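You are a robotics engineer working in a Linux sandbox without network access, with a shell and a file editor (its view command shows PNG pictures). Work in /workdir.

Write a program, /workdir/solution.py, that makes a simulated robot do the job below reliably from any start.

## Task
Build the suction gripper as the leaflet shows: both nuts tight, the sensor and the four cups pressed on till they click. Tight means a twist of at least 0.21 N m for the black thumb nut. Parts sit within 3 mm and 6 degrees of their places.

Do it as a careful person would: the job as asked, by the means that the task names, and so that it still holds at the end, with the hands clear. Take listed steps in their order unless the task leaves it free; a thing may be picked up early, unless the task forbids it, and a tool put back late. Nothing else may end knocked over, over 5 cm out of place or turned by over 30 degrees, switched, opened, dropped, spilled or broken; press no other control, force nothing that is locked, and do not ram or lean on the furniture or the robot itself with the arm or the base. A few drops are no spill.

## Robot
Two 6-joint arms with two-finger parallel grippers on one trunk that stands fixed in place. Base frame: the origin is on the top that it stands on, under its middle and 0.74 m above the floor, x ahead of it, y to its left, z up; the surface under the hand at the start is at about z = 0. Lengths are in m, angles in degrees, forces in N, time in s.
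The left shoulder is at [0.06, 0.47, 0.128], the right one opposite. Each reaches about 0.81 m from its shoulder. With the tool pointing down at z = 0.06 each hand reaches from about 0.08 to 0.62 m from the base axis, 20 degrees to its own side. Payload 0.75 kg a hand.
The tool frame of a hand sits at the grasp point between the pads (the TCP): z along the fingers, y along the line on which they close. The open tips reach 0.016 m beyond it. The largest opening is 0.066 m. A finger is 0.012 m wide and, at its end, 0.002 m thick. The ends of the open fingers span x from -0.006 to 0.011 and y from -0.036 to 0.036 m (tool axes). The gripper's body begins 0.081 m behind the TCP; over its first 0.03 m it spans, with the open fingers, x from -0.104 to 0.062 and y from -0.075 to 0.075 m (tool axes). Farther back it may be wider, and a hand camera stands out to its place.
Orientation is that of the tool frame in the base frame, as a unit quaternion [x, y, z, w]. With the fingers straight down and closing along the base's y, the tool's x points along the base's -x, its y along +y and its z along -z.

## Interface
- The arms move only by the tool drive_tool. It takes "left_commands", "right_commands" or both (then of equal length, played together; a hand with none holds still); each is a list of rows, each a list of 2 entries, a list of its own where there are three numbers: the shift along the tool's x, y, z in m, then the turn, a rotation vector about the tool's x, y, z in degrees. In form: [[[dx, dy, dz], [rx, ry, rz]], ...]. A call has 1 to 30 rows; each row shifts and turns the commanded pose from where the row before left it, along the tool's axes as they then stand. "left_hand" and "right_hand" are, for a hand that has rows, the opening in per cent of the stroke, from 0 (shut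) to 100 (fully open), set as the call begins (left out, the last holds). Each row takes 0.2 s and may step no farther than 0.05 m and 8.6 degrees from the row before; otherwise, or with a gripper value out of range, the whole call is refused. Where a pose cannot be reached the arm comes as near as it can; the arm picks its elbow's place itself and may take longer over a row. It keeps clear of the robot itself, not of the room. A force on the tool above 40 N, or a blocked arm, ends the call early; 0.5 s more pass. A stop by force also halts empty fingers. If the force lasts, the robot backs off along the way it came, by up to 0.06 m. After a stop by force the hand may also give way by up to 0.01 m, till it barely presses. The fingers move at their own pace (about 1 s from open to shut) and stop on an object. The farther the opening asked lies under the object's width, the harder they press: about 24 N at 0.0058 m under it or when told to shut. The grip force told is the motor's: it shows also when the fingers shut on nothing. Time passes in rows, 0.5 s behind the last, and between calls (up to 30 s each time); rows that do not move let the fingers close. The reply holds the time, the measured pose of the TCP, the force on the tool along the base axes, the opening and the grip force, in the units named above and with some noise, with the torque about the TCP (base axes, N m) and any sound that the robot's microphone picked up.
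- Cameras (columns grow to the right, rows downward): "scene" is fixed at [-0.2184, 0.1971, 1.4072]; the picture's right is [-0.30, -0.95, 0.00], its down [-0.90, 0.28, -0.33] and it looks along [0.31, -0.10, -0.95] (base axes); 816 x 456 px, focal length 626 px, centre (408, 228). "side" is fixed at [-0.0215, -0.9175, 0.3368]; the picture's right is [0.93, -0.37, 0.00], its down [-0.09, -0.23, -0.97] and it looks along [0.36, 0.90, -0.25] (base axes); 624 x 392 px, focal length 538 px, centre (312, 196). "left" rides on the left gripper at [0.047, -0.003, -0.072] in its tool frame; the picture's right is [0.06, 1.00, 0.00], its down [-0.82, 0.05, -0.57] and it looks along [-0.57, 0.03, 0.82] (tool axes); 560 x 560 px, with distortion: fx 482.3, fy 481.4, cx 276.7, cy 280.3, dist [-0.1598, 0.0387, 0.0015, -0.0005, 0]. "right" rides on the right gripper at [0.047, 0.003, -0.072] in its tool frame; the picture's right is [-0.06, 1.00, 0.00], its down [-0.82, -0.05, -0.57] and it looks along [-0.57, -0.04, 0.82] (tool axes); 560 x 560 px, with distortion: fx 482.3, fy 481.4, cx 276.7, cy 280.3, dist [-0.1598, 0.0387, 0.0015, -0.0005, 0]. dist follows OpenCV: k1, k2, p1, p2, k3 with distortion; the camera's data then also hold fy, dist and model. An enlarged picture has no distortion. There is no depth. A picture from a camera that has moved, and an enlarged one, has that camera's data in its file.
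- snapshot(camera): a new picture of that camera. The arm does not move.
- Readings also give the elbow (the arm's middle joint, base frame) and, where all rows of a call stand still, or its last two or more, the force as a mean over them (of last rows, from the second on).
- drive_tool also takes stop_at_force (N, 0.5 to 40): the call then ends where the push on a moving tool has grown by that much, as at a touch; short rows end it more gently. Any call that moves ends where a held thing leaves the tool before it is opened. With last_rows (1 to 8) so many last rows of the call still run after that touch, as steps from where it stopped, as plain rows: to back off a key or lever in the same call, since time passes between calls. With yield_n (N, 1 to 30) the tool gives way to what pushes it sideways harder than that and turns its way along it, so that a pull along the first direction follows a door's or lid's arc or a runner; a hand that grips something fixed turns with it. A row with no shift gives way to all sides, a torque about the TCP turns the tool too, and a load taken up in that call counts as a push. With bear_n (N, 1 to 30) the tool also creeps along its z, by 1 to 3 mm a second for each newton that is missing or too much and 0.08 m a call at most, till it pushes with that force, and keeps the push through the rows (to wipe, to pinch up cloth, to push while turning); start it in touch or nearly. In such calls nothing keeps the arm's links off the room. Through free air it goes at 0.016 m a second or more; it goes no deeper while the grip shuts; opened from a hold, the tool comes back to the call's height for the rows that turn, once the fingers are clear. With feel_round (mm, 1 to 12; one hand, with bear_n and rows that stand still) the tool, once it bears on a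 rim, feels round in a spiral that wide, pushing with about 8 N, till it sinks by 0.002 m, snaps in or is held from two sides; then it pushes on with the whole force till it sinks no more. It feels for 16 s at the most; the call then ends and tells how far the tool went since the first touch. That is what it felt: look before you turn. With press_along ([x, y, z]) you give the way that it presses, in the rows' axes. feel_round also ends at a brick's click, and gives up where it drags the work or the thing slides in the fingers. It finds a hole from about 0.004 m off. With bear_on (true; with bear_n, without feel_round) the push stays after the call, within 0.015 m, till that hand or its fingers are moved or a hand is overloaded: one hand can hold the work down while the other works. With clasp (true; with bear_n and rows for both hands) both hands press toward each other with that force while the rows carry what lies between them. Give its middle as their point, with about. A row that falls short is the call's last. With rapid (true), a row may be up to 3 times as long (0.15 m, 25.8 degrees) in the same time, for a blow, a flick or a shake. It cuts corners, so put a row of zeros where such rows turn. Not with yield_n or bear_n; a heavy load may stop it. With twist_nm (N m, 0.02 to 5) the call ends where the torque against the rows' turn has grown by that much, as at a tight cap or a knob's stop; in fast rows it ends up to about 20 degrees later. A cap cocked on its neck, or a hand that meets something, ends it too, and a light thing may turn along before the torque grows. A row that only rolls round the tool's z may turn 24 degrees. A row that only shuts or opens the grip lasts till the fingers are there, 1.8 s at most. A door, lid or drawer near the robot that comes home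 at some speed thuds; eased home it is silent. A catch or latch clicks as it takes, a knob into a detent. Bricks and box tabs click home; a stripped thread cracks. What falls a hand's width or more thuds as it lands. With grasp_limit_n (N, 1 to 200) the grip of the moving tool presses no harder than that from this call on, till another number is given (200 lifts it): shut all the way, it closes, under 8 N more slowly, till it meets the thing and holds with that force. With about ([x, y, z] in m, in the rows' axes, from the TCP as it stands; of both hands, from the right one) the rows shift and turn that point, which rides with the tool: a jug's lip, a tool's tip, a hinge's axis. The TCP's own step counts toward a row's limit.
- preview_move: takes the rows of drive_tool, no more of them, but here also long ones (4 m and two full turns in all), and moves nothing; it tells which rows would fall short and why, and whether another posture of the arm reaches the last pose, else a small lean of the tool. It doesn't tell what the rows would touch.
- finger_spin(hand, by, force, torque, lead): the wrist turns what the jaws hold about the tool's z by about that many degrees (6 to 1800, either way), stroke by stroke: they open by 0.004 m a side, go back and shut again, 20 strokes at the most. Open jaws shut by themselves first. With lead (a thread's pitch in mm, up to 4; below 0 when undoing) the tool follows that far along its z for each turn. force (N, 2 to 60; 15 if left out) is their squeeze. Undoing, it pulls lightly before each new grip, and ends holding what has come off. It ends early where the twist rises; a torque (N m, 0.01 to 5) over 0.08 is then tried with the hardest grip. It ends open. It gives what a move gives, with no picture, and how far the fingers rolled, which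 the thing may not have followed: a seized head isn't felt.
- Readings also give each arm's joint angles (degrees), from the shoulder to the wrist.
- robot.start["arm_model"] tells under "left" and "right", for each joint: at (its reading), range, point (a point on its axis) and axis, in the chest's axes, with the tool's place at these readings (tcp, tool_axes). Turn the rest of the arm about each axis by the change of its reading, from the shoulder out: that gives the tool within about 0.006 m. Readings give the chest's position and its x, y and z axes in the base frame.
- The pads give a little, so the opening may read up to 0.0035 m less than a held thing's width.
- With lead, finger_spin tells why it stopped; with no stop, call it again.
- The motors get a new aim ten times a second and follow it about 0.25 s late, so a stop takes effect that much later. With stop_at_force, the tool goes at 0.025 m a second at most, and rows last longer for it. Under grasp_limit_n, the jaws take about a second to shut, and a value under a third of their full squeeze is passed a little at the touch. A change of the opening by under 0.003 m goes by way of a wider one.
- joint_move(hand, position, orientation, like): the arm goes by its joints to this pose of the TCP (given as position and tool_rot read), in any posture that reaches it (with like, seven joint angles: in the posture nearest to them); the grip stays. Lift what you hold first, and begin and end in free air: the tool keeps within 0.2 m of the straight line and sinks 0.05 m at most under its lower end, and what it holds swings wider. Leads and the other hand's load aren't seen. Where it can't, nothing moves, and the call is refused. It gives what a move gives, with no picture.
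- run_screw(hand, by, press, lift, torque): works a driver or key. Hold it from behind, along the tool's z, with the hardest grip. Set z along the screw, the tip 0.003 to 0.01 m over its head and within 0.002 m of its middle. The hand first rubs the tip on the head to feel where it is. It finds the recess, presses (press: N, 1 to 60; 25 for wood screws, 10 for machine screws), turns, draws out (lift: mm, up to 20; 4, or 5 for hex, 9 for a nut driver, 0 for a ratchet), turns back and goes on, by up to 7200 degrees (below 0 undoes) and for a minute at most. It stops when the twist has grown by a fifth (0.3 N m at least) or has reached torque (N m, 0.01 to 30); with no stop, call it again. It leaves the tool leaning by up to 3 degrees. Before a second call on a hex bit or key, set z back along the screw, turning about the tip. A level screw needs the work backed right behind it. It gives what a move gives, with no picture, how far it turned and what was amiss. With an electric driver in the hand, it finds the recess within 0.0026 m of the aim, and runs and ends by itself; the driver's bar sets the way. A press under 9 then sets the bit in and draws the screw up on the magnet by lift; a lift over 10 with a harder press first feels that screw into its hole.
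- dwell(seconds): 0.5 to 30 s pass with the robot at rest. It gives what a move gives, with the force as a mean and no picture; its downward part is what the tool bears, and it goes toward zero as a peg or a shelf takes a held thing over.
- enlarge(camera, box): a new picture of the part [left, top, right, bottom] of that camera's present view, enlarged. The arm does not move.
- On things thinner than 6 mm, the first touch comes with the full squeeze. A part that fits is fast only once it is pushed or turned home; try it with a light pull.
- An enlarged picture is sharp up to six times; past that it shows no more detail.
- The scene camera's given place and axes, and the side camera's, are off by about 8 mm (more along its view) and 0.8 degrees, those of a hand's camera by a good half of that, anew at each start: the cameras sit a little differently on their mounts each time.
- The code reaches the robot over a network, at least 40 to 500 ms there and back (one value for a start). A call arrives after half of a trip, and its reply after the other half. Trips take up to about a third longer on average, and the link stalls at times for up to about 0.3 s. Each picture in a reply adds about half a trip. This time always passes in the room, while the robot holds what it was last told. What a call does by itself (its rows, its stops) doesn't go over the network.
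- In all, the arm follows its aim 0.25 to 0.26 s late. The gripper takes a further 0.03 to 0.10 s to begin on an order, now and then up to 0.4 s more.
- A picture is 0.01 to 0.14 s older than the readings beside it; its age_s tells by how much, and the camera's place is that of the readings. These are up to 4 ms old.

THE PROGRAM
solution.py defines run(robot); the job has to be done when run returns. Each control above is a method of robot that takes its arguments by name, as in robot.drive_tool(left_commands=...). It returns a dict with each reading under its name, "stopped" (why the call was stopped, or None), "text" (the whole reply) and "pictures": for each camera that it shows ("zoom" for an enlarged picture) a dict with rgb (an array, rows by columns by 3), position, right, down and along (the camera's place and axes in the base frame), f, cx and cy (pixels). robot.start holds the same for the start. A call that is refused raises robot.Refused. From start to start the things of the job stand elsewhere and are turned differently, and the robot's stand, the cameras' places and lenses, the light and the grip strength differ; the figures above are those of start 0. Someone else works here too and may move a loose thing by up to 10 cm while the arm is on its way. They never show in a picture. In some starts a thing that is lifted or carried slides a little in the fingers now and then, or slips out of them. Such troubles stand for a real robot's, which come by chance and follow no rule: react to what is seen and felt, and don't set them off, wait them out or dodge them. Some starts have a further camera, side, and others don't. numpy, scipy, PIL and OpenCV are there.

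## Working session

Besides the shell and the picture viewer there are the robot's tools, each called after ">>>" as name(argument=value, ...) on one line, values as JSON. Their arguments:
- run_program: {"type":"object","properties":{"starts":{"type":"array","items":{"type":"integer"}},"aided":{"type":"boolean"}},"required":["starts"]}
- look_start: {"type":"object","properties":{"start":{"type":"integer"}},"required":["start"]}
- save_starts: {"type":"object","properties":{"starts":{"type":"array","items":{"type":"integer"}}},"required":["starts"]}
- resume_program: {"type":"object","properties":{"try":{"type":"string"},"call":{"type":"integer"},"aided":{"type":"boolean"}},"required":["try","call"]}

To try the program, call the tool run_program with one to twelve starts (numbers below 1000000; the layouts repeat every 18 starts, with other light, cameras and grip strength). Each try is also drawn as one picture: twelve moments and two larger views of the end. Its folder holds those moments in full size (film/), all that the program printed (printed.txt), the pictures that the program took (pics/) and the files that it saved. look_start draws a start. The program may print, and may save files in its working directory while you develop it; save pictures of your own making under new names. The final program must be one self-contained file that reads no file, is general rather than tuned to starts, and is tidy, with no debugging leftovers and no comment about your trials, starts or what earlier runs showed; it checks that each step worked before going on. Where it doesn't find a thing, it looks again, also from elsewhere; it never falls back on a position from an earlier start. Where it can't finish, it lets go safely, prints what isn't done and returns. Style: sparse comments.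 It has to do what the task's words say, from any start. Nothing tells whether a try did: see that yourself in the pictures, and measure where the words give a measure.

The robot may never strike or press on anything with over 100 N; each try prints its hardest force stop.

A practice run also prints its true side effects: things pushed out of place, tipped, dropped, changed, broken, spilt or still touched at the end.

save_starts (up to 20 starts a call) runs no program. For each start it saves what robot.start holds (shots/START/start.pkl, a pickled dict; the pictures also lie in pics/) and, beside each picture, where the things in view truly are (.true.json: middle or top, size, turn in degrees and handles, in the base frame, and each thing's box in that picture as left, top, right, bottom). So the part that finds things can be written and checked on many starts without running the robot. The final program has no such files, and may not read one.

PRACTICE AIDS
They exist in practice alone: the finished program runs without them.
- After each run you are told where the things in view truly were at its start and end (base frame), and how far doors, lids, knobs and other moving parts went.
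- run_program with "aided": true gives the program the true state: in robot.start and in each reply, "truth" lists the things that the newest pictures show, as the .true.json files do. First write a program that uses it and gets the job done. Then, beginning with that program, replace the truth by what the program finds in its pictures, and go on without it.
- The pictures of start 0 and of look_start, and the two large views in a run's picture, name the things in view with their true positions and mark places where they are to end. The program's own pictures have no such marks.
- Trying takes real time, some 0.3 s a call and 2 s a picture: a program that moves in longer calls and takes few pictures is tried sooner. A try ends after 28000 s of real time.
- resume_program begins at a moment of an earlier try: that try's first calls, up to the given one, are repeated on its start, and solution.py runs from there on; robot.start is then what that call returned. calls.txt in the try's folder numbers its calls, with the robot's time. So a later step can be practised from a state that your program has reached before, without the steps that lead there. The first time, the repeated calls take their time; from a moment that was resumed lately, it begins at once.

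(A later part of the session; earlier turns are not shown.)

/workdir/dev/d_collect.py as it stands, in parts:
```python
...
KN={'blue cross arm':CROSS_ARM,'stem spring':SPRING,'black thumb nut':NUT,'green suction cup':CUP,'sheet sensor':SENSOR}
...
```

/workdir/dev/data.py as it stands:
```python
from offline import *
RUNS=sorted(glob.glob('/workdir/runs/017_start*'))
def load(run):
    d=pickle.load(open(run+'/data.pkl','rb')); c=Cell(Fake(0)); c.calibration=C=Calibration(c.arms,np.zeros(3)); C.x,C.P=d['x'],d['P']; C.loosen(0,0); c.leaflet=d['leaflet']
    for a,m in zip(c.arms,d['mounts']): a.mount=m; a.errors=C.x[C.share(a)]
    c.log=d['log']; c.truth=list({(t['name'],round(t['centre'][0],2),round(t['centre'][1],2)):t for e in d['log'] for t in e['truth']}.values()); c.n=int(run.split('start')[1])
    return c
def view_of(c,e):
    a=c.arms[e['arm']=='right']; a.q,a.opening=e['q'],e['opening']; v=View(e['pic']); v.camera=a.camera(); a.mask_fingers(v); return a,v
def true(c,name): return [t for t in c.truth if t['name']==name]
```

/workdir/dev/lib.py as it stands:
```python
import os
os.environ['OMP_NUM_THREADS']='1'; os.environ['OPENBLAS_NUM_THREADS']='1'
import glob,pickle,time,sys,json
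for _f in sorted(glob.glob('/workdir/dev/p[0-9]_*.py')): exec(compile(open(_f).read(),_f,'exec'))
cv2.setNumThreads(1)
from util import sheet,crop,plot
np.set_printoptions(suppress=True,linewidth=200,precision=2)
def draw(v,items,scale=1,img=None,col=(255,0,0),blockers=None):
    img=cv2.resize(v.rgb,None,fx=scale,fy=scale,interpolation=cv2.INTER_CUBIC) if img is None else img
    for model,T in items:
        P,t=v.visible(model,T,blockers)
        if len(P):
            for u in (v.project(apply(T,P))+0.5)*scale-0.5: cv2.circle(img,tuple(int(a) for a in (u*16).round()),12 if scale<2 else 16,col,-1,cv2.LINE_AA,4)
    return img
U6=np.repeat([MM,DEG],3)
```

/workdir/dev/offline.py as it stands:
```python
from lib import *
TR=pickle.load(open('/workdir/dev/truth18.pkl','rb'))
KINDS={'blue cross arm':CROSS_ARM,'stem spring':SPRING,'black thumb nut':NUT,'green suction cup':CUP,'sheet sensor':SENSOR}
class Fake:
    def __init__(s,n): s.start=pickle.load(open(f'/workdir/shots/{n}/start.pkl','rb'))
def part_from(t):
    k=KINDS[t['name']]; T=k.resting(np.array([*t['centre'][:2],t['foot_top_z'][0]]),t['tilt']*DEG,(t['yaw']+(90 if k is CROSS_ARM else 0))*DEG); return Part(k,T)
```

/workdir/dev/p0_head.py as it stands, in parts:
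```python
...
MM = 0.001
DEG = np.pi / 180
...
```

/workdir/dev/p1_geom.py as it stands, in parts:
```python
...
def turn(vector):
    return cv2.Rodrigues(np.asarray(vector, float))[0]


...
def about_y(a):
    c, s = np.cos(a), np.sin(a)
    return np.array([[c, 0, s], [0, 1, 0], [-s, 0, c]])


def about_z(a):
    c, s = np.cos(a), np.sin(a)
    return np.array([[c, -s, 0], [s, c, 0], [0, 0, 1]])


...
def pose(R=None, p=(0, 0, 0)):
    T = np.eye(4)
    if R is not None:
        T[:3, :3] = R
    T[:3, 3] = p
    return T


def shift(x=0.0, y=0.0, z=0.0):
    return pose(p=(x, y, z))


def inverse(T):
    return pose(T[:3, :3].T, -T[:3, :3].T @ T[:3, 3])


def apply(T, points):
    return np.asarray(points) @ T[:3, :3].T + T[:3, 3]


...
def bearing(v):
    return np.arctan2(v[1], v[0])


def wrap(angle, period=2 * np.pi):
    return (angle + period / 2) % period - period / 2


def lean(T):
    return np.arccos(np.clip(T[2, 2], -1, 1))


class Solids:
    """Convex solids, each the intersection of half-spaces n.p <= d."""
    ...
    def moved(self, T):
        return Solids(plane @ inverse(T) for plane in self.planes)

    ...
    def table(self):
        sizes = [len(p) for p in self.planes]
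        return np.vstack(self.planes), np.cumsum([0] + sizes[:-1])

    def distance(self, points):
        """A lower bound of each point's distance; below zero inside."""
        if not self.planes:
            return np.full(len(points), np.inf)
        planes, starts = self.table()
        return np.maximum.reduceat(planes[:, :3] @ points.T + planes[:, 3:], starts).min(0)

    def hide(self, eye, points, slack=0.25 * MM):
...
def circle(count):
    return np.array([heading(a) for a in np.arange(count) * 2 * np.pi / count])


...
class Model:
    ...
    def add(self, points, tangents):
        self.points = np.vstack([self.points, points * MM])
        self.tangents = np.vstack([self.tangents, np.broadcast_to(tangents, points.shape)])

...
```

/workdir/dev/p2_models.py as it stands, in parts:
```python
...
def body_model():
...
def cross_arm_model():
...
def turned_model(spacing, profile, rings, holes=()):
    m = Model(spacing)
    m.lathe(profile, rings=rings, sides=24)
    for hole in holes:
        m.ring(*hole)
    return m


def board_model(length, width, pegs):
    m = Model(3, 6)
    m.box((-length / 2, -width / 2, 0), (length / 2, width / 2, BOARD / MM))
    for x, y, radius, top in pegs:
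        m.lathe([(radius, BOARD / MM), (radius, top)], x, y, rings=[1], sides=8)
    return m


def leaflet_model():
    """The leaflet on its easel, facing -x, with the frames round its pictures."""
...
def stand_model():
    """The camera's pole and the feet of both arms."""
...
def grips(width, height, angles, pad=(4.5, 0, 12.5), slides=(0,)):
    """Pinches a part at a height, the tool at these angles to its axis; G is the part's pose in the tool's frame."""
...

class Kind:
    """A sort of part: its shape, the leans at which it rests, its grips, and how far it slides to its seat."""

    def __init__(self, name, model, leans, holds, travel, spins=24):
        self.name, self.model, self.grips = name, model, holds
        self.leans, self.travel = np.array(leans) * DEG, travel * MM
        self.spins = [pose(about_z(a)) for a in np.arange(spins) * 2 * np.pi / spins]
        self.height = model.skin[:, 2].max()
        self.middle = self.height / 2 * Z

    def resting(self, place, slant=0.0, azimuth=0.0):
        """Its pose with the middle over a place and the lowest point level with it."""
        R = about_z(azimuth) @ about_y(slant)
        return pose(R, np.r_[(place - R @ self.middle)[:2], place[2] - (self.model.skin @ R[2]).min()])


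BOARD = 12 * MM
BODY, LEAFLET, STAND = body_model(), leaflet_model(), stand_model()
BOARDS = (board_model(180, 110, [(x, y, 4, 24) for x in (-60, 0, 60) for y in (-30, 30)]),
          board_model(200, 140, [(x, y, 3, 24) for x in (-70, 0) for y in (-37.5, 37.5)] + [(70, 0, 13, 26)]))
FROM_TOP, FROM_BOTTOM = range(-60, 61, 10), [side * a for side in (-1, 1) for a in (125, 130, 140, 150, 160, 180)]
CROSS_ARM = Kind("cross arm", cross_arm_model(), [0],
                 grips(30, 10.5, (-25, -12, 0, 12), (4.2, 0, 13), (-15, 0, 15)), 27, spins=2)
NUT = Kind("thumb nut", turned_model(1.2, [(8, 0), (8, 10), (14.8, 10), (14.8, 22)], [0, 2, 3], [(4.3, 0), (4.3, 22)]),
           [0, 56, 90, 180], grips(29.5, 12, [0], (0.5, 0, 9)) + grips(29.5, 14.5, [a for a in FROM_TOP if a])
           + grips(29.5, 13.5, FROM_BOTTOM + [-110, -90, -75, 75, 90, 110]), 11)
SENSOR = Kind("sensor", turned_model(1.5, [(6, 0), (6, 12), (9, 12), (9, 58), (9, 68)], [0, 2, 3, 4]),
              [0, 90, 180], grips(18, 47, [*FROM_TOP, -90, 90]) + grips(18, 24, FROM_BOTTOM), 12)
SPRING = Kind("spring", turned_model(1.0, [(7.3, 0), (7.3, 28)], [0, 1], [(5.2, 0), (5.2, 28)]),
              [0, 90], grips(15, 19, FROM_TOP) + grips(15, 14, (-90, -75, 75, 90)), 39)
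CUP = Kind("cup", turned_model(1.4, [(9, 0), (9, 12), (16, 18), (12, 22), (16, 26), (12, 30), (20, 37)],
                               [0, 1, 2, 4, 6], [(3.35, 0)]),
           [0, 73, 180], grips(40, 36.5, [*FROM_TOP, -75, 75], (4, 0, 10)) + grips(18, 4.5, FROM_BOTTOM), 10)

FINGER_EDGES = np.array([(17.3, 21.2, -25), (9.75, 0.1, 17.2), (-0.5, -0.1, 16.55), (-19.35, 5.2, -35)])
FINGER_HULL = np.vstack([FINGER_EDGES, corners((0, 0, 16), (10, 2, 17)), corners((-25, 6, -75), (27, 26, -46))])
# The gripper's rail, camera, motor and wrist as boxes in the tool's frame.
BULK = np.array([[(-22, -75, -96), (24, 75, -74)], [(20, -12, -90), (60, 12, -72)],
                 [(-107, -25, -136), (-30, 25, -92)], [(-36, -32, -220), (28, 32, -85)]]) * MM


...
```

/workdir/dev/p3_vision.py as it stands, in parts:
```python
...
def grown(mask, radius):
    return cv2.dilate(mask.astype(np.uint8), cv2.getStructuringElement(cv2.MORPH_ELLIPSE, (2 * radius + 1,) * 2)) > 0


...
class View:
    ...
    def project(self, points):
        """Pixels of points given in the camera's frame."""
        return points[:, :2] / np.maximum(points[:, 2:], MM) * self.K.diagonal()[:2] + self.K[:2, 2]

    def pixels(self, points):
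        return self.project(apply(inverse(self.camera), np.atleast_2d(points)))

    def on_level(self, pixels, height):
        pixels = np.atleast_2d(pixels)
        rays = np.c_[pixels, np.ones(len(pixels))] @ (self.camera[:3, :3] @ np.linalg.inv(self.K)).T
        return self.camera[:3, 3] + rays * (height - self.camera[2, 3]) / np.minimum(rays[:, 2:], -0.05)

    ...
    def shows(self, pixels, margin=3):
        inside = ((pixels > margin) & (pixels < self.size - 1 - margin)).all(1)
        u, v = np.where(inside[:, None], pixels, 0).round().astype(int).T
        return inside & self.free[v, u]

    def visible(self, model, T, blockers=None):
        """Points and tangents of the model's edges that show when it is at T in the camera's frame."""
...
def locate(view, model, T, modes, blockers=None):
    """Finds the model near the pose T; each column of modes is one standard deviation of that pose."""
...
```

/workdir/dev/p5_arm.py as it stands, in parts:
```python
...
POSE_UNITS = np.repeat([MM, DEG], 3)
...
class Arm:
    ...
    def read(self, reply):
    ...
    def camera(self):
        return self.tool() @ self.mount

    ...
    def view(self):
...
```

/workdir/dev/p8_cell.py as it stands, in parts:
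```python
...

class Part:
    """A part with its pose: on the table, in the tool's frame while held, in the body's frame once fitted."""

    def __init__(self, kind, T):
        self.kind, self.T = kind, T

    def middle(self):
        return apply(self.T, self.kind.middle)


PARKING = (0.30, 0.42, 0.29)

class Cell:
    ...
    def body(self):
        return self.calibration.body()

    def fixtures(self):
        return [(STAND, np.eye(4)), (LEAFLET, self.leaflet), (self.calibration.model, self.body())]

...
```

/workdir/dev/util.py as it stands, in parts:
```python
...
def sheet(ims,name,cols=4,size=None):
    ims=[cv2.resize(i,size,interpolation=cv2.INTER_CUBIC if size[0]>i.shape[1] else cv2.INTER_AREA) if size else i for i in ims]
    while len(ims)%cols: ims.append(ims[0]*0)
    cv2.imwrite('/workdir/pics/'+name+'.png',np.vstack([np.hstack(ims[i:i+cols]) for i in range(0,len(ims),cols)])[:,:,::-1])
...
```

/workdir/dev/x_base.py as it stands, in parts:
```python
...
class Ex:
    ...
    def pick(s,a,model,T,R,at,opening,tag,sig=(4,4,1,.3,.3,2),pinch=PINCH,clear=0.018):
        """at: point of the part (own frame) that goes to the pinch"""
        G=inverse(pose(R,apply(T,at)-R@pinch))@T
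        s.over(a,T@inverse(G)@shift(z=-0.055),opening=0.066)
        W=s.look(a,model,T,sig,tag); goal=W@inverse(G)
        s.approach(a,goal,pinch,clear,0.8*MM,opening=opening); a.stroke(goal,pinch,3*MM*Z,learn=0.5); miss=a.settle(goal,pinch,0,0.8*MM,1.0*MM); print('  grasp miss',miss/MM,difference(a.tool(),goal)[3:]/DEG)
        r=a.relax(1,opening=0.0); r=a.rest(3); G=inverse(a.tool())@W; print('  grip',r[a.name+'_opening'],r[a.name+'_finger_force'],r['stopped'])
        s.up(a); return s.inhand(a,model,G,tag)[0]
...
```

View /workdir/pics/a.png

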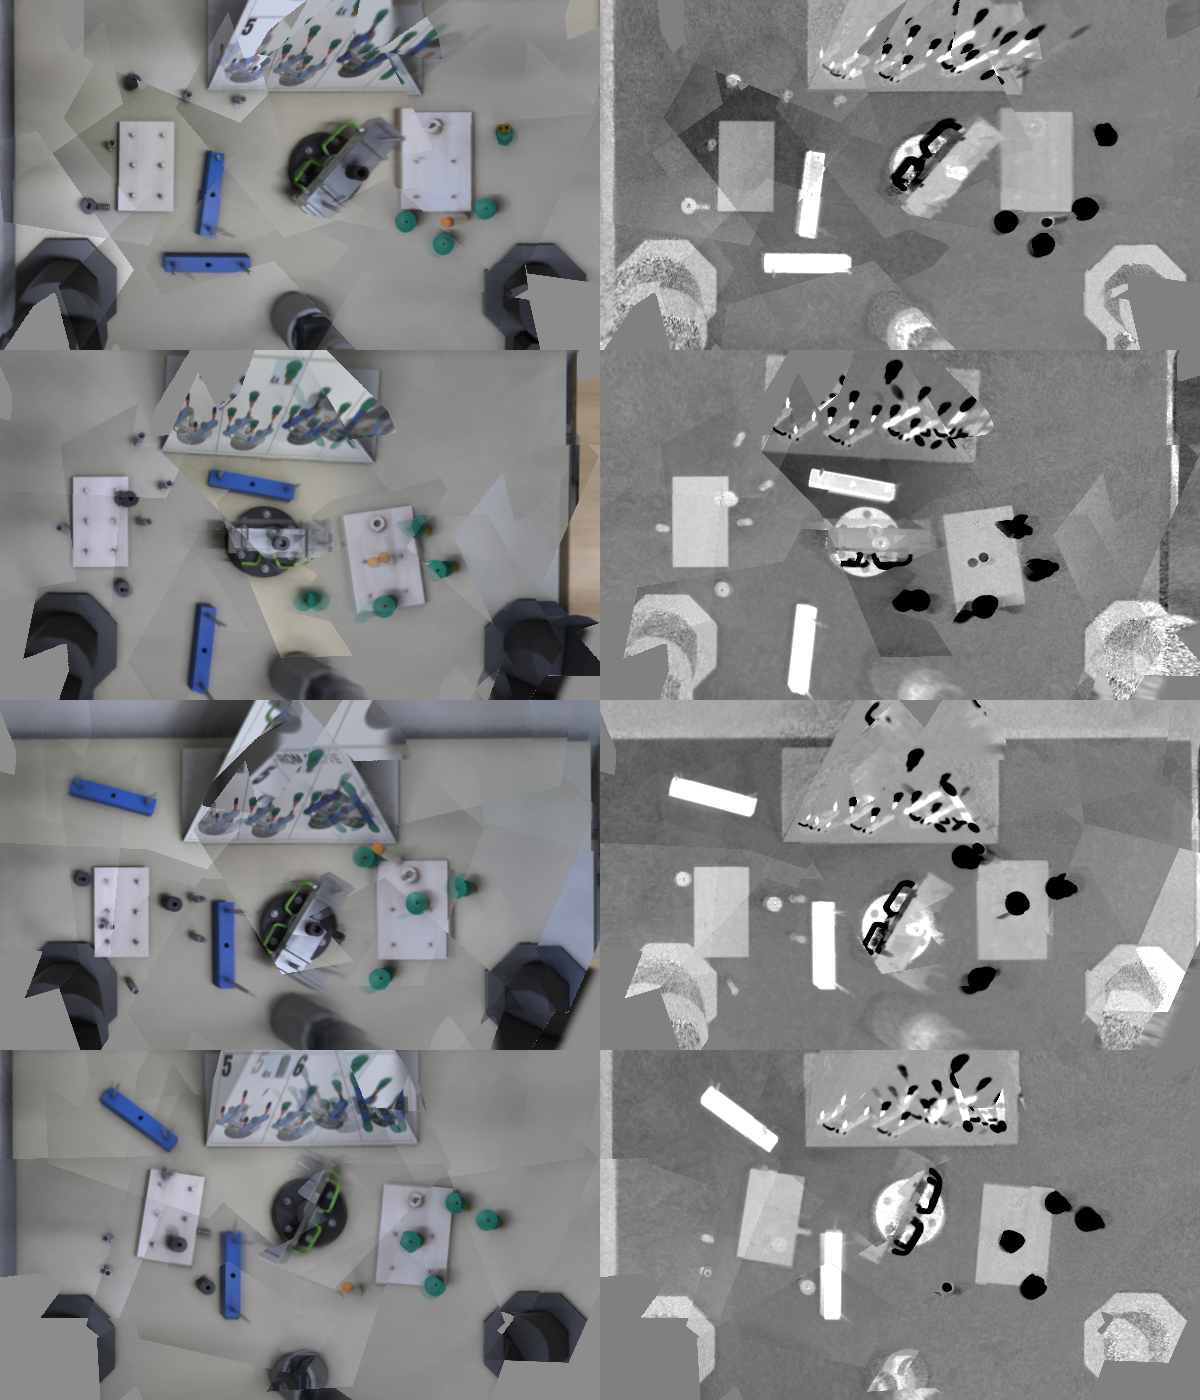

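```bash
cd /workdir/dev; python3 - <<'E'
s=open('p2_models.py').read()
a=s.index('class Kind:'); b=s.index('FINGER_EDGES =')
s=s[:a]+'''class Kind:
    """A sort of part: its shape, the heights between which it has its colour, its resting leans and its grips."""

    def __init__(self, name, model, colour, band, leans, holds, travel, spins=24):
        self.name, self.model, self.colour, self.grips = name, model, colour, holds
        self.leans, self.travel = np.array(leans) * DEG, travel * MM
        self.spins = [pose(about_z(a)) for a in np.arange(spins) * 2 * np.pi / spins]
        self.height = model.skin[:, 2].max()
        self.middle = self.height / 2 * Z
        patch = model.skin[np.abs(model.skin[:, 2] / MM - np.mean(band)) < np.ptp(band) / 2 + 0.1]
        self.patch = patch[spatial.ConvexHull(patch).vertices]

    def resting(self, place, slant=0.0, azimuth=0.0):
        """Its pose with the middle over a place and the lowest point level with it."""
        R = about_z(azimuth) @ about_y(slant)
        return pose(R, np.r_[(place - R @ self.middle)[:2], place[2] - (self.model.skin @ R[2]).min()])

    def attitudes(self, turns):
        """The leans and azimuths that it can rest at, with so many azimuths where they matter."""
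        if len(self.spins) == 2:
            return [(0, a) for a in np.arange(turns) * np.pi / turns]
        return [(slant, a) for slant in self.leans
                for a in np.arange(turns if np.sin(slant) > 0.1 else 1) * 2 * np.pi / turns]


BOARD = 12 * MM
BODY, LEAFLET, STAND = body_model(), leaflet_model(), stand_model()
BOARDS = (board_model(180, 110, [(x, y, 4, 24) for x in (-60, 0, 60) for y in (-30, 30)]),
          board_model(200, 140, [(x, y, 3, 24) for x in (-70, 0) for y in (-37.5, 37.5)] + [(70, 0, 13, 26)]))
FROM_TOP, FROM_BOTTOM = range(-60, 61, 10), [side * a for side in (-1, 1) for a in (125, 130, 140, 150, 160, 180)]
CROSS_ARM = Kind("cross arm", cross_arm_model(), "blue", (0, 16), [0],
                 grips(30, 10.5, (-25, -12, 0, 12), (4.2, 0, 13), (-15, 0, 15)), 27, spins=2)
NUT = Kind("thumb nut", turned_model(1.2, [(8, 0), (8, 10), (14.8, 10), (14.8, 22)], [0, 2, 3], [(4.3, 0), (4.3, 22)]),
           "dark", (0, 22), [0, 56, 90, 180],
           grips(29.5, 12, [0], (0.5, 0, 9)) + grips(29.5, 14.5, [a for a in FROM_TOP if a])
           + grips(29.5, 13.5, FROM_BOTTOM + [-110, -90, -75, 75, 90, 110]), 11)
SENSOR = Kind("sensor", turned_model(1.5, [(6, 0), (6, 12), (9, 12), (9, 58), (9, 68)], [0, 2, 3, 4]),
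              "orange", (58, 68), [0, 90, 180], grips(18, 47, [*FROM_TOP, -90, 90]) + grips(18, 24, FROM_BOTTOM), 12)
SPRING = Kind("spring", turned_model(1.0, [(7.3, 0), (7.3, 28)], [0, 1], [(5.2, 0), (5.2, 28)]),
              "dark", (0, 28), [0, 90], grips(15, 19, FROM_TOP) + grips(15, 14, (-90, -75, 75, 90)), 39)
CUP = Kind("cup", turned_model(1.4, [(9, 0), (9, 12), (16, 18), (12, 22), (16, 26), (12, 30), (20, 37)],
                               [0, 1, 2, 4, 6], [(3.35, 0)]),
           "green", (14, 37), [0, 73, 180],
           grips(40, 36.5, [*FROM_TOP, -75, 75], (4, 0, 10)) + grips(18, 4.5, FROM_BOTTOM), 10)
KINDS = (CROSS_ARM, CUP, SENSOR, NUT, SPRING)

'''+s[b:]
open('p2_models.py','w').write(s)
s=open('offline.py').read().replace('KINDS','KN'); open('offline.py','w').write(s)
E
cat > p7_find.py <<'E'


# ---------------------------------------------------------------- finding things on the table

CELL = 1.5 * MM
GRID = np.dstack(np.meshgrid(np.arange(-0.12, 0.72, CELL), np.arange(-0.62, 0.62, CELL), 0.0)).astype(np.float32)


class Part:
    """A part with its pose: on the table, in the tool's frame while held, in the body's frame once fitted."""

    def __init__(self, kind, T, quality=0.0):
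        self.kind, self.T, self.quality = kind, T, quality

    def middle(self):
        return apply(self.T, self.kind.middle)


def on_map(view, image, height=0.0):
    """An image of this view as it lies on a level; zero where the view tells nothing."""
    to_camera = inverse(view.camera)
    H = view.K @ np.c_[to_camera[:3, :2] * CELL, apply(to_camera, GRID[0, 0] + height * Z)]
    laid = cv2.warpPerspective(np.float32(image * view.free), H, GRID.shape[1::-1],
                               flags=cv2.INTER_LINEAR | cv2.WARP_INVERSE_MAP)
    rays = GRID - np.float32(view.camera[:3, 3])
    ahead = rays @ np.float32(view.camera[:3, 2]) > 0.03
    return laid * (ahead & (np.hypot(rays[..., 0], rays[..., 1]) < 1.5 * view.camera[2, 3]))


def cast(eye, points):
    """Where points seem to lie on the table."""
    return eye + (points - eye) * eye[2] / np.maximum(eye[2] - points[:, 2:], 0.02)


def overlay(evidence, outline, reach, rim=4):
    """Slides an outline over a map of signs; gives its best score, which is 1 for a full fit, and that shift."""
    cells = ((outline - GRID[0, 0])[:, :2] / CELL).round().astype(np.int32)
    lo, r = cells.min(0) - rim, int(reach / CELL)
    inside = np.zeros((cells.max(0) - lo + rim + 1)[::-1], np.uint8)
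    cv2.fillConvexPoly(inside, cv2.convexHull(cells - lo), 1)
    around = grown(inside, rim) & (inside == 0)
    template = np.float32(0.65 * inside / inside.sum() - 0.35 * around / around.sum())
    window = cv2.warpAffine(evidence, np.float32([[1, 0, r - lo[0]], [0, 1, r - lo[1]]]),
                            tuple(int(n) + 2 * r for n in inside.shape[::-1]), flags=cv2.INTER_NEAREST)
    _, score, _, best = cv2.minMaxLoc(cv2.matchTemplate(window, template, cv2.TM_CCORR))
    return score, np.r_[np.subtract(best, r) * CELL, 0]


def tones(view):
    """Brightness, redness and blueness, as logarithms."""
    r, g, b = np.moveaxis(np.log(cv2.GaussianBlur(view.rgb.astype(np.float32), (0, 0), 1) + 4), 2, 0)
    return np.array([(r + g + b) / 3, r - g, b - g])


def colours(view, tint):
    """Which pixels have the colour of a part or of a board; tint is the table's redness and blueness."""
    bright, red, blue = tones(view) - np.r_[0, tint][:, None, None]
    size = int(0.06 * view.K[0, 0] / view.camera[2, 3])
    around = cv2.morphologyEx(np.float32(bright), cv2.MORPH_CLOSE, np.ones((size, size), np.uint8))
    dim = np.minimum(around, np.percentile(bright[view.free], 80)) - bright
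    pink = cv2.GaussianBlur(red + blue, (0, 0), 1.5)
    grey = (np.abs(red) < 0.18) & (blue < 0.35)
    dark = grey & (dim > 0.3) & (pink > 0.02)
    return {"blue": (blue > 0.22) & (red < -0.16), "green": (red < -0.35) & (np.abs(blue + 0.1) < 0.28),
            "orange": (red > 0.3) & (blue < -0.35) & (red > -0.33 * blue), "board": grey & (dim < 0.25) & (pink > 0.045),
            "dark": cv2.morphologyEx(np.uint8(dark), cv2.MORPH_CLOSE, np.ones((size // 14, size // 14), np.uint8)) > 0}


def find_boards(evidence):
    """The poses of both boards on a map of signs, each up to a half turn."""
    found = []
    for model in BOARDS[::-1]:
        choices = []
        for yaw in np.arange(0, 180, 3) * DEG:
            T = pose(about_z(yaw), (0.3, 0, 0))
            score, move = overlay(evidence, apply(T, model.skin), 0.5, 8)
            choices.append((score, shift(*move) @ T))
        score, T = max(choices, key=lambda choice: choice[0])
        if score > 0.35:
            found.append((model, T))
            evidence = np.where(footprint(apply(T, model.skin)), 0, evidence)
    return found


def footprint(points):
    cells = ((points - GRID[0, 0])[:, :2] / CELL).round().astype(np.int32)
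    return cv2.fillConvexPoly(np.zeros(GRID.shape[:2], np.uint8), cv2.convexHull(cells), 1) > 0


def level(boards, place):
    """The place on the table or on the board that lies there."""
    place = place * (1, 1, 0)
    return place + BOARD * Z * any(model.solids.distance(apply(inverse(T), [place + MM * Z]))[0] < 0 for model, T in boards)


def fit_on_table(view, kind, T, blockers, across=2.5, yaw=8):
    """Fits a part near the pose T; the match's pose is given in the base frame."""
    to_camera = inverse(view.camera)
    modes = np.kron(np.eye(2), to_camera[:3, :3]) * [across, across, 1.2, 1.5, 1.5, yaw] * POSE_UNITS
    match = locate(view, kind.model, to_camera @ T, modes, blockers.moved(to_camera))
    match.T = view.camera @ match.T
    return match


def find_parts(view, masks, boards, solids):
    """The parts that a view shows; solids are the fixed things that may hide them."""
    eye, found = view.camera[:3, 3], []
    clear = np.ones(GRID.shape[:2], np.float32)
    for colour in dict.fromkeys(kind.colour for kind in KINDS):
        kinds = [kind for kind in KINDS if kind.colour == colour]
        evidence = on_map(view, 2.0 * masks[colour] - 1) * clear
        strength = cv2.GaussianBlur(np.maximum(evidence, 0), (0, 0), 3)
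        peaks = np.argwhere((strength > 0.45) & (strength >= cv2.dilate(strength, np.ones((9, 9)))))
        tried = np.zeros(clear.shape, bool)
        for peak in sorted(map(tuple, peaks), key=lambda peak: -strength[peak]):
            if tried[peak] or not clear[peak]:
                continue
            tried |= footprint(GRID[peak] + 10 * MM * circle(8))
            part = explain(view, evidence * clear, GRID[peak], kinds, boards, solids)
            if part:
                found.append(part)
                solids = solids + part.kind.model.solids.moved(part.T)
                outline = part.kind.patch if part.kind is CROSS_ARM else part.kind.model.skin
                clear[footprint(cast(eye, apply(part.T, outline)))] = 0
    return found


def explain(view, evidence, spot, kinds, boards, solids):
    """The part that best accounts for a patch of colour, which seems to lie at a spot; or None."""
    eye, guesses = view.camera[:3, 3], []
    for kind in kinds:
        for attitude in kind.attitudes(18 if kind is CROSS_ARM else 12):
            T = kind.resting(np.zeros(3), *attitude)
            middle = apply(T, kind.patch.mean(0))
            place = spot + (eye - spot) * middle[2] / eye[2]
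            place += (eye - spot) * level(boards, place + (eye - spot) * BOARD / eye[2] - middle)[2] / eye[2]
            if not solids.hide(eye, place[None])[0]:
                T = shift(*(place - middle)) @ T
                score, move = overlay(evidence, cast(eye, apply(T, kind.patch)), 0.9 * np.ptp(kind.patch[:, 0]) / 2)
                guesses.append((score, kind, attitude, apply(T, kind.middle) + move * (1 - place[2] / eye[2])))
    guesses.sort(key=lambda guess: -guess[0])
    best, tries = None, collections.Counter()
    for score, kind, attitude, place in guesses:
        tries[kind, attitude[0]] += 1
        if score < max(0.33, guesses[0][0] - 0.3) or tries[kind, attitude[0]] > (1 + 2 * (kind is SENSOR)):
            continue
        match = fit_on_table(view, kind, kind.resting(level(boards, place), *attitude), solids)
        score = overlay(evidence, cast(eye, apply(match.T, kind.patch)), CELL)[0]
        merit = match.score + 0.5 * score
        if solids.distance(apply(match.T, kind.model.skin)).min() > -5 * MM and (not best or merit > best[0]):
            best = merit, score, match, kind
    if best:
        part = Part(best[3], best[2].T, best[1] / np.linalg.norm(best[2].T[:3, 3] - eye))
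        part.debug = best
        if best[1] > 0.33 and best[2].support > 0.2 and best[0] > 0.5:
            return part
    return None
E
python3 - <<'E'
s=open('/workdir/dev/p8_cell.py').read()
a=s.index('class Part:'); b=s.index('PARKING =')
open('/workdir/dev/p8_cell.py','w').write(s[:a]+s[b:])
E
cat > t_find.py <<'E'
from data import *
def prep(run):
    c=load(run); c.off=c.body()[:3,3]-np.r_[true(c,'gripper body')[0]['centre'][:2],0]
    t=true(c,'leaflet')[0]; c.leaflet=pose(about_z((t['yaw']+90)*DEG),np.r_[t['centre'][:2],0]+c.off)
    c.solids=sum((m.solids.moved(T) for m,T in c.fixtures()),Solids()); c.tints={'left':[],'right':[]}; c.views=[]
    for e in c.log:
        a,v=view_of(c,e); px=np.mgrid[10:560:14,10:560:14].reshape(2,-1).T; p=v.on_level(px,0)
        ok=v.shows(px)&(np.abs(p-(0.27,0,0))<(0.3,0.55,1)).all(1); ok[ok]=~c.solids.hide(v.camera[:3,3],p[ok])
        if e['tag']!='near': c.tints[a.name].append(tones(v)[1:,px[ok,1],px[ok,0]])
        c.views.append((e,v))
    c.tint={k:np.median(np.hstack(x),1) for k,x in c.tints.items()}
    return c
if __name__=='__main__':
  for run in RUNS:
    c=prep(run); t0=time.time(); tot=np.zeros(GRID.shape[:2],np.float32); W=tot+0.2; out=[]
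    for e,v in c.views:
        if e['tag']=='sweep':
            ev=on_map(v,2.0*colours(v,c.tint[e['arm']])['board']-1,BOARD); tot+=ev; W+=np.abs(ev)
    ev=tot/W; ev[footprint(apply(c.leaflet,LEAFLET.skin))|footprint(apply(c.body(),BODY.skin))]=0
    for m,T in find_boards(ev):
        t=true(c,'spring board' if m is BOARDS[0] else 'cup board')[0]
        out.append(f"{overlay(ev,apply(T,m.skin),CELL,8)[0]:.2f} {((T[:2,3]-t['centre'][:2]-c.off[:2])/MM).round()} {wrap(bearing(T[:3,0])-(t['yaw']+90)*DEG,np.pi)/DEG:.0f} ({t['yaw']})")
    print(c.n,c.tint,out,f'{time.time()-t0:.1f}s',flush=True)
E
python3 t_find.py
```

```text
19 {'left': array([ 0.1, -0.2], dtype=float32), 'right': array([ 0.11, -0.22], dtype=float32)} ['0.83 [-4. -1.] 0 (-90.0)', '0.84 [4. 1.] 1 (-91.0)'] 2.4s
20 {'left': array([ 0.05, -0.19], dtype=float32), 'right': array([ 0.08, -0.2 ], dtype=float32)} ['0.80 [-5. -4.] -2 (-94.0)', '0.77 [ 1. -1.] -2 (-103.0)'] 1.8s
21 {'left': array([ 0.05, -0.16], dtype=float32), 'right': array([ 0.06, -0.16], dtype=float32)} ['0.75 [ 1. -2.] 0 (-93.0)', '0.82 [-1. -0.] 1 (-82.0)'] 1.9s
22 {'left': array([ 0.05, -0.16], dtype=float32), 'right': array([ 0.06, -0.15], dtype=float32)} ['0.73 [ 1. -0.] 0 (-90.0)', '0.77 [-4.  1.] 2 (-92.0)'] 1.9s
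23 {'left': array([ 0.08, -0.16], dtype=float32), 'right': array([ 0.01, -0.14], dtype=float32)} ['0.69 [-2.  3.] 0 (-81.0)', '0.81 [ 7. -4.] -1 (-89.0)'] 2.0s
25 {'left': array([ 0.05, -0.15], dtype=float32), 'right': array([ 0.06, -0.16], dtype=float32)} ['0.77 [-4.  3.] 2 (-89.0)', '0.83 [-2.  1.] 0 (-90.0)'] 2.0s
27 {'left': array([ 0.09, -0.17], dtype=float32), 'right': array([ 0.05, -0.15], dtype=float32)} ['0.67 [-1. -5.] 0 (-90.0)', '0.77 [-0. -2.] 0 (-90.0)'] 2.0s
28 {'left': array([ 0.04, -0.19], dtype=float32), 'right': array([ 0.06, -0.19], dtype=float32)} ['0.75 [-1. -4.] 0 (-90.0)', '0.82 [2. 1.] 0 (-90.0)'] 2.0s
29 {'left': array([ 0.06, -0.13], dtype=float32), 'right': array([ 0.08, -0.14], dtype=float32)} ['0.75 [-1.  2.] -1 (-89.0)', '0.87 [0. 2.] 0 (-90.0)'] 2.0s
31 {'left': array([ 0.05, -0.15], dtype=float32), 'right': array([ 0.05, -0.15], dtype=float32)} ['0.64 [-2. -1.] 0 (-90.0)', '0.85 [-1.  1.] 0 (-90.0)'] 1.9s
34 {'left': array([ 0.07, -0.13], dtype=float32), 'right': array([ 0.09, -0.13], dtype=float32)} ['0.50 [-33. 544.] 5 (-95.0)'] 1.9s
35 {'left': array([ 0.04, -0.15], dtype=float32), 'right': array([ 0.06, -0.16], dtype=float32)} ['0.61 [ 6. -5.] -1 (-95.0)', '0.78 [-2. -2.] 0 (-99.0)'] 2.1s
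```

```bash
cd /workdir/dev; cat > t2.py <<'E'
from t_find import *
ims=[]
for r in (10,11):
    c=prep(RUNS[r]); tot=np.zeros(GRID.shape[:2],np.float32); W=tot+0.2; pk=0*tot
    for e,v in c.views:
        if e['tag']=='sweep':
            ev=on_map(v,2.0*colours(v,c.tint[e['arm']])['board']-1,BOARD); tot+=ev; W+=np.abs(ev); t=tones(v); pk+=on_map(v,t[1]+t[2]-c.tint[e['arm']].sum(),BOARD)
    for x in (tot/W*127+128,pk/W*1000+128): ims.append(np.repeat(np.clip(x,0,255).astype(np.uint8).T[::-1,::-1,None],3,2)[::2,::2].copy())
sheet(ims,'a',4)
E
python3 t2.py
```

```text
(no output)
```

View /workdir/pics/a.png

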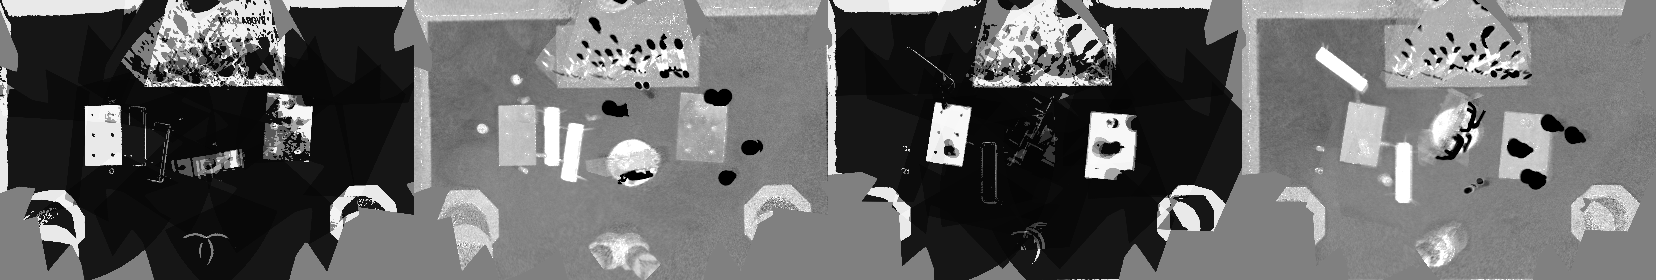

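```bash
cd /workdir/dev; python3 - <<'E'
s=open('p7_find.py').read()
a=s.index('def colours('); b=s.index('def find_boards')
s=s[:a]+'''def colours(view, tint):
    """Signs that tell which pixels have a part's or a board's colour; tint is the table's redness and blueness."""
    bright, red, blue = tones(view) - np.float32([0, *tint])[:, None, None]
    size = int(0.06 * view.K[0, 0] / view.camera[2, 3])
    around = cv2.morphologyEx(bright, cv2.MORPH_CLOSE, np.ones((size, size), np.uint8))
    dim = np.minimum(around, np.percentile(bright[view.free], 80)) - bright
    pink = cv2.GaussianBlur(red + blue, (0, 0), 1.5)
    grey = (np.abs(red) < 0.18) & (np.abs(blue - 0.1) < 0.25)
    dark = np.uint8(grey & (dim > 0.3) & (pink > 0.02))
    masks = {"blue": (blue > 0.22) & (red < -0.16), "green": (red < -0.35) & (np.abs(blue + 0.1) < 0.28),
             "orange": (red > 0.3) & (blue < -0.35) & (red > -0.33 * blue),
             "dark": cv2.morphologyEx(dark, cv2.MORPH_CLOSE, np.ones((size // 14, size // 14), np.uint8))}
    signs = {colour: 2.0 * mask - 1 for colour, mask in masks.items()}
    signs["board"] = np.clip(pink / 0.03 - 1.2, -1, 1) * (grey & (dim < 0.6))
    return signs


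'''+s[b:]
s=s.replace("on_map(view, 2.0 * masks[colour] - 1)","on_map(view, signs[colour])").replace("def find_parts(view, masks,","def find_parts(view, signs,")
open('p7_find.py','w').write(s)
s=open('t_find.py').read()
s=s.replace("ev=on_map(v,2.0*colours(v,c.tint[e['arm']])['board']-1,BOARD); tot+=ev; W+=np.abs(ev)","tot+=on_map(v,colours(v,c.tint[e['arm']])['board'],BOARD); W+=on_map(v,1,BOARD)")
open('t_find.py','w').write(s)
E
python3 t_find.py | cut -d'}' -f2
cat > t_parts.py <<'E'
from t_find import *
import multiprocessing as mp
def job(run):
    c=prep(run); rows=[]
    boards=[(m,pose(about_z((true(c,n)[0]['yaw']+90)*DEG),np.r_[true(c,n)[0]['centre'][:2],0]+c.off)) for m,n in zip(BOARDS,('spring board','cup board'))]
    for i,(e,v) in enumerate(c.views):
        if e['tag']=='cal': continue
        t0=time.time(); ps=find_parts(v,colours(v,c.tint[e['arm']]),boards,c.solids); dt=time.time()-t0
        tr=[t for t in e['truth'] if t['name'] in KN]; used=set()
        for p in ps:
            best=min([(np.linalg.norm(p.middle()-t['centre']-c.off),k) for k,t in enumerate(tr) if KN[t['name']] is p.kind],default=(1,-1))
            t=tr[best[1]] if best[0]<0.018 else None
            if t: used.add(best[1])
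            rows.append(dict(run=run,i=i,tag=e['tag'],kind=p.kind.name,T=p.T,mid=p.middle(),t=t,off=c.off,merit=p.debug[0],score=p.debug[1],support=p.debug[2].support,dist=np.linalg.norm(p.middle()-v.camera[:3,3]),dt=dt,eye=v.camera[:3,3]))
        for k,t in enumerate(tr):
            P=part_from(t); P.T=shift(*c.off)@P.T; pts=apply(P.T,P.kind.patch); d=np.linalg.norm(P.middle()-v.camera[:3,3])
            share=(v.shows(v.pixels(pts))&~c.solids.hide(v.camera[:3,3],pts)).mean()
            if k not in used and share>0.9 and np.hypot(*(P.middle()-v.camera[:3,3])[:2])<1.1*v.camera[2,3]: rows.append(dict(run=run,i=i,tag=e['tag'],kind=P.kind.name,miss=True,t=t,off=c.off,dist=d,mid=P.middle()))
    return rows
if __name__=='__main__':
    rows=sum(mp.Pool(2).map(job,RUNS),[]); pickle.dump(rows,open('/tmp/rows.pkl','wb'))
    for tag in('sweep','near'):
      for k in KINDS:
        R=[r for r in rows if r['tag']==tag and r['kind']==k.name]; ok=[r for r in R if r['t'] and 'miss' not in r]; fp=[r for r in R if not r['t']]
        wl=[r for r in ok if abs(lean(r['T'])/DEG-r['t']['tilt'])>20 and not(k is SPRING and abs(180-lean(r['T'])/DEG-r['t']['tilt'])<20)]
        q=lambda L,key:np.percentile([r[key] for r in L],[5,50,95]) if L else ''
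        print(tag,k.name,'ok',len(ok),'lean',len(wl),'miss',sum('miss' in r for r in R),'fp',len(fp),'sup',q(ok,'support'),q(fp,'support'),'sc',q(ok,'score'),q(fp,'score'))
    print('time',np.mean([r['dt'] for r in rows if 'dt' in r]))
E
time python3 t_parts.py
```

```text
 ['0.74 [-5. -3.] 0 (-90.0)', '0.81 [4. 1.] 1 (-91.0)'] 2.3s
 ['0.76 [-5. -4.] -2 (-94.0)', '0.78 [1. 0.] -2 (-103.0)'] 2.2s
 ['0.76 [ 1. -3.] 0 (-93.0)', '0.85 [-1.  1.] 1 (-82.0)'] 2.2s
 ['0.73 [ 1. -2.] 0 (-90.0)', '0.79 [-3.  1.] -1 (-92.0)'] 2.3s
 ['0.70 [-2.  2.] 0 (-81.0)', '0.81 [ 7. -3.] -1 (-89.0)'] 2.3s
 ['0.77 [-4.  0.] 2 (-89.0)', '0.83 [-2.  2.] 0 (-90.0)'] 2.4s
 ['0.67 [-1. -4.] 0 (-90.0)', '0.76 [-0. -2.] 0 (-90.0)'] 2.2s
 ['0.76 [-1. -4.] 0 (-90.0)', '0.83 [2. 1.] 0 (-90.0)'] 2.2s
 ['0.71 [-1.  2.] -1 (-89.0)', '0.84 [0. 3.] 0 (-90.0)'] 2.4s
 ['0.64 [-3.  0.] 0 (-90.0)', '0.84 [-1.  1.] 0 (-90.0)'] 2.2s
 ['0.53 [-33. 560.] 5 (-95.0)'] 2.1s
 ['0.67 [ 6. -5.] -1 (-95.0)', '0.76 [-2. -2.] 0 (-99.0)'] 2.1s
sweep cross arm ok 58 lean 0 miss 2 fp 0 sup [0.54 0.63 0.69]  sc [0.42 0.71 0.87] 
sweep cup ok 110 lean 0 miss 0 fp 0 sup [0.56 0.63 0.77]  sc [0.41 0.83 0.9 ] 
sweep sensor ok 2 lean 1 miss 20 fp 15 sup [0.31 0.45 0.6 ] [0.21 0.25 0.41] sc [0.48 0.62 0.76] [0.52 0.83 0.88]
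sweep thumb nut ok 52 lean 1 miss 0 fp 16 sup [0.45 0.61 0.69] [0.22 0.25 0.32] sc [0.41 0.76 0.86] [0.48 0.59 0.65]
sweep spring ok 96 lean 7 miss 4 fp 82 sup [0.35 0.48 0.6 ] [0.21 0.28 0.42] sc [0.39 0.54 0.72] [0.39 0.64 0.75]
near cross arm ok 48 lean 0 miss 0 fp 1 sup [0.52 0.58 0.69] [0.64 0.64 0.64] sc [0.43 0.69 0.82] [0.39 0.39 0.39]
near cup ok 89 lean 0 miss 0 fp 0 sup [0.56 0.64 0.75]  sc [0.47 0.9  0.93] 
near sensor ok 15 lean 0 miss 2 fp 1 sup [0.3  0.38 0.47] [0.44 0.44 0.44] sc [0.48 0.65 0.67] [0.44 0.44 0.44]
near thumb nut ok 47 lean 1 miss 1 fp 0 sup [0.49 0.57 0.63]  sc [0.4  0.8  0.87] 
near spring ok 91 lean 10 miss 1 fp 8 sup [0.3  0.45 0.53] [0.27 0.32 0.37] sc [0.4  0.62 0.77] [0.37 0.45 0.52]
time 1.7853295747623887
real	4m18.845s
user	8m4.760s
sys	0m8.300s
```

```bash
cd /workdir/dev; cat > t3.py <<'E'
from t_find import *
rows=pickle.load(open('/tmp/rows.pkl','rb')); K={k.name:k for k in KINDS}
def tile(r,S=200,half=0.035):
    c=load(r['run']); a,v=view_of(c,c.log[r['i']]); u=v.pixels(r['mid'])[0]; h=half*v.K[0,0]/r['dist']; sc=S/(2*h)
    M=np.float32([[sc,0,S/2-sc*u[0]],[0,sc,S/2-sc*u[1]]]); im=cv2.warpAffine(v.rgb,M,(S,S),flags=cv2.INTER_CUBIC)
    if 'T' in r:
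        T=inverse(v.camera)@r['T']; P,_=v.visible(K[r['kind']].model,T)
        for p in v.project(apply(T,P))[::2]*sc+M[:,2]: cv2.circle(im,tuple(int(x*16) for x in p),14,(255,0,0),-1,cv2.LINE_AA,4)
        cv2.putText(im,f"{r['kind'][:3]} {lean(r['T'])/DEG:.0f} {r['support']:.2f} {r['score']:.2f}",(2,12),0,0.45,(255,255,255),1)
    return im
if __name__=='__main__':
    rng=np.random.default_rng(0); pick=lambda L,n:[L[i] for i in rng.permutation(len(L))[:n]]
    A=pick([r for r in rows if r['kind']=='sensor' and r['tag']=='near' and r['t'] and 'T' in r],4)+pick([r for r in rows if r['kind']=='sensor' and not r['t']],4)
    B=pick([r for r in rows if r['kind']=='spring' and r['tag']=='near' and r['t'] and 'T' in r and abs(wrap(lean(r['T'])-r['t']['tilt']*DEG,np.pi))>0.3],5)+pick([r for r in rows if r['kind']=='spring' and r['tag']=='near' and r['t'] and 'T' in r],3)
    C=pick([r for r in rows if r['kind']=='spring' and not r['t']],12)+pick([r for r in rows if r['kind']=='thumb nut' and not r['t']],4)
    sheet([tile(r,half=0.045 if r['kind']=='sensor' else 0.026) for r in A+B+C],'a',8)
    for run in (RUNS[10],RUNS[5]):
        c=prep(run)
        for n,m in zip(('spring board','cup board'),BOARDS):
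            t=true(c,n)[0]; p=apply(pose(about_z((t['yaw']+90)*DEG),np.r_[t['centre'][:2],0.012]+c.off),np.mgrid[-.08:.08:.01,-.04:.04:.01,0:1].reshape(3,-1).T)
            for e,v in c.views:
                u=v.pixels(p); ok=v.shows(u)
                if e['tag']=='sweep' and ok.mean()>0.6: u=u[ok].astype(int); print(n,np.median(v.rgb[u[:,1],u[:,0]],0),np.median(tones(v)[1:,u[:,1],u[:,0]],1)-c.tint[e['arm']])
E
python3 t3.py
```

```text
spring board [230. 209. 195.] [0.01 0.07]
spring board [242. 223. 209.] [0.01 0.07]
spring board [224.5 205.  191. ] [0.01 0.07]
cup board [254. 242. 230.] [-0.04  0.08]
cup board [255.  251.5 240. ] [-0.06  0.09]
cup board [254.  239.5 228. ] [-0.03  0.09]
spring board [171.5 158.5 144.5] [0.02 0.07]
spring board [207. 193. 178.] [0.02 0.07]
spring board [183. 171. 155.] [0.02 0.07]
spring board [167.5 157.  142.5] [0.01 0.08]
cup board [200. 189. 174.] [-0.    0.08]
cup board [193. 180. 164.] [0.01 0.07]
cup board [206.5 195.  179. ] [-0.    0.08]
cup board [233.  220.  202.5] [-0.    0.08]
```

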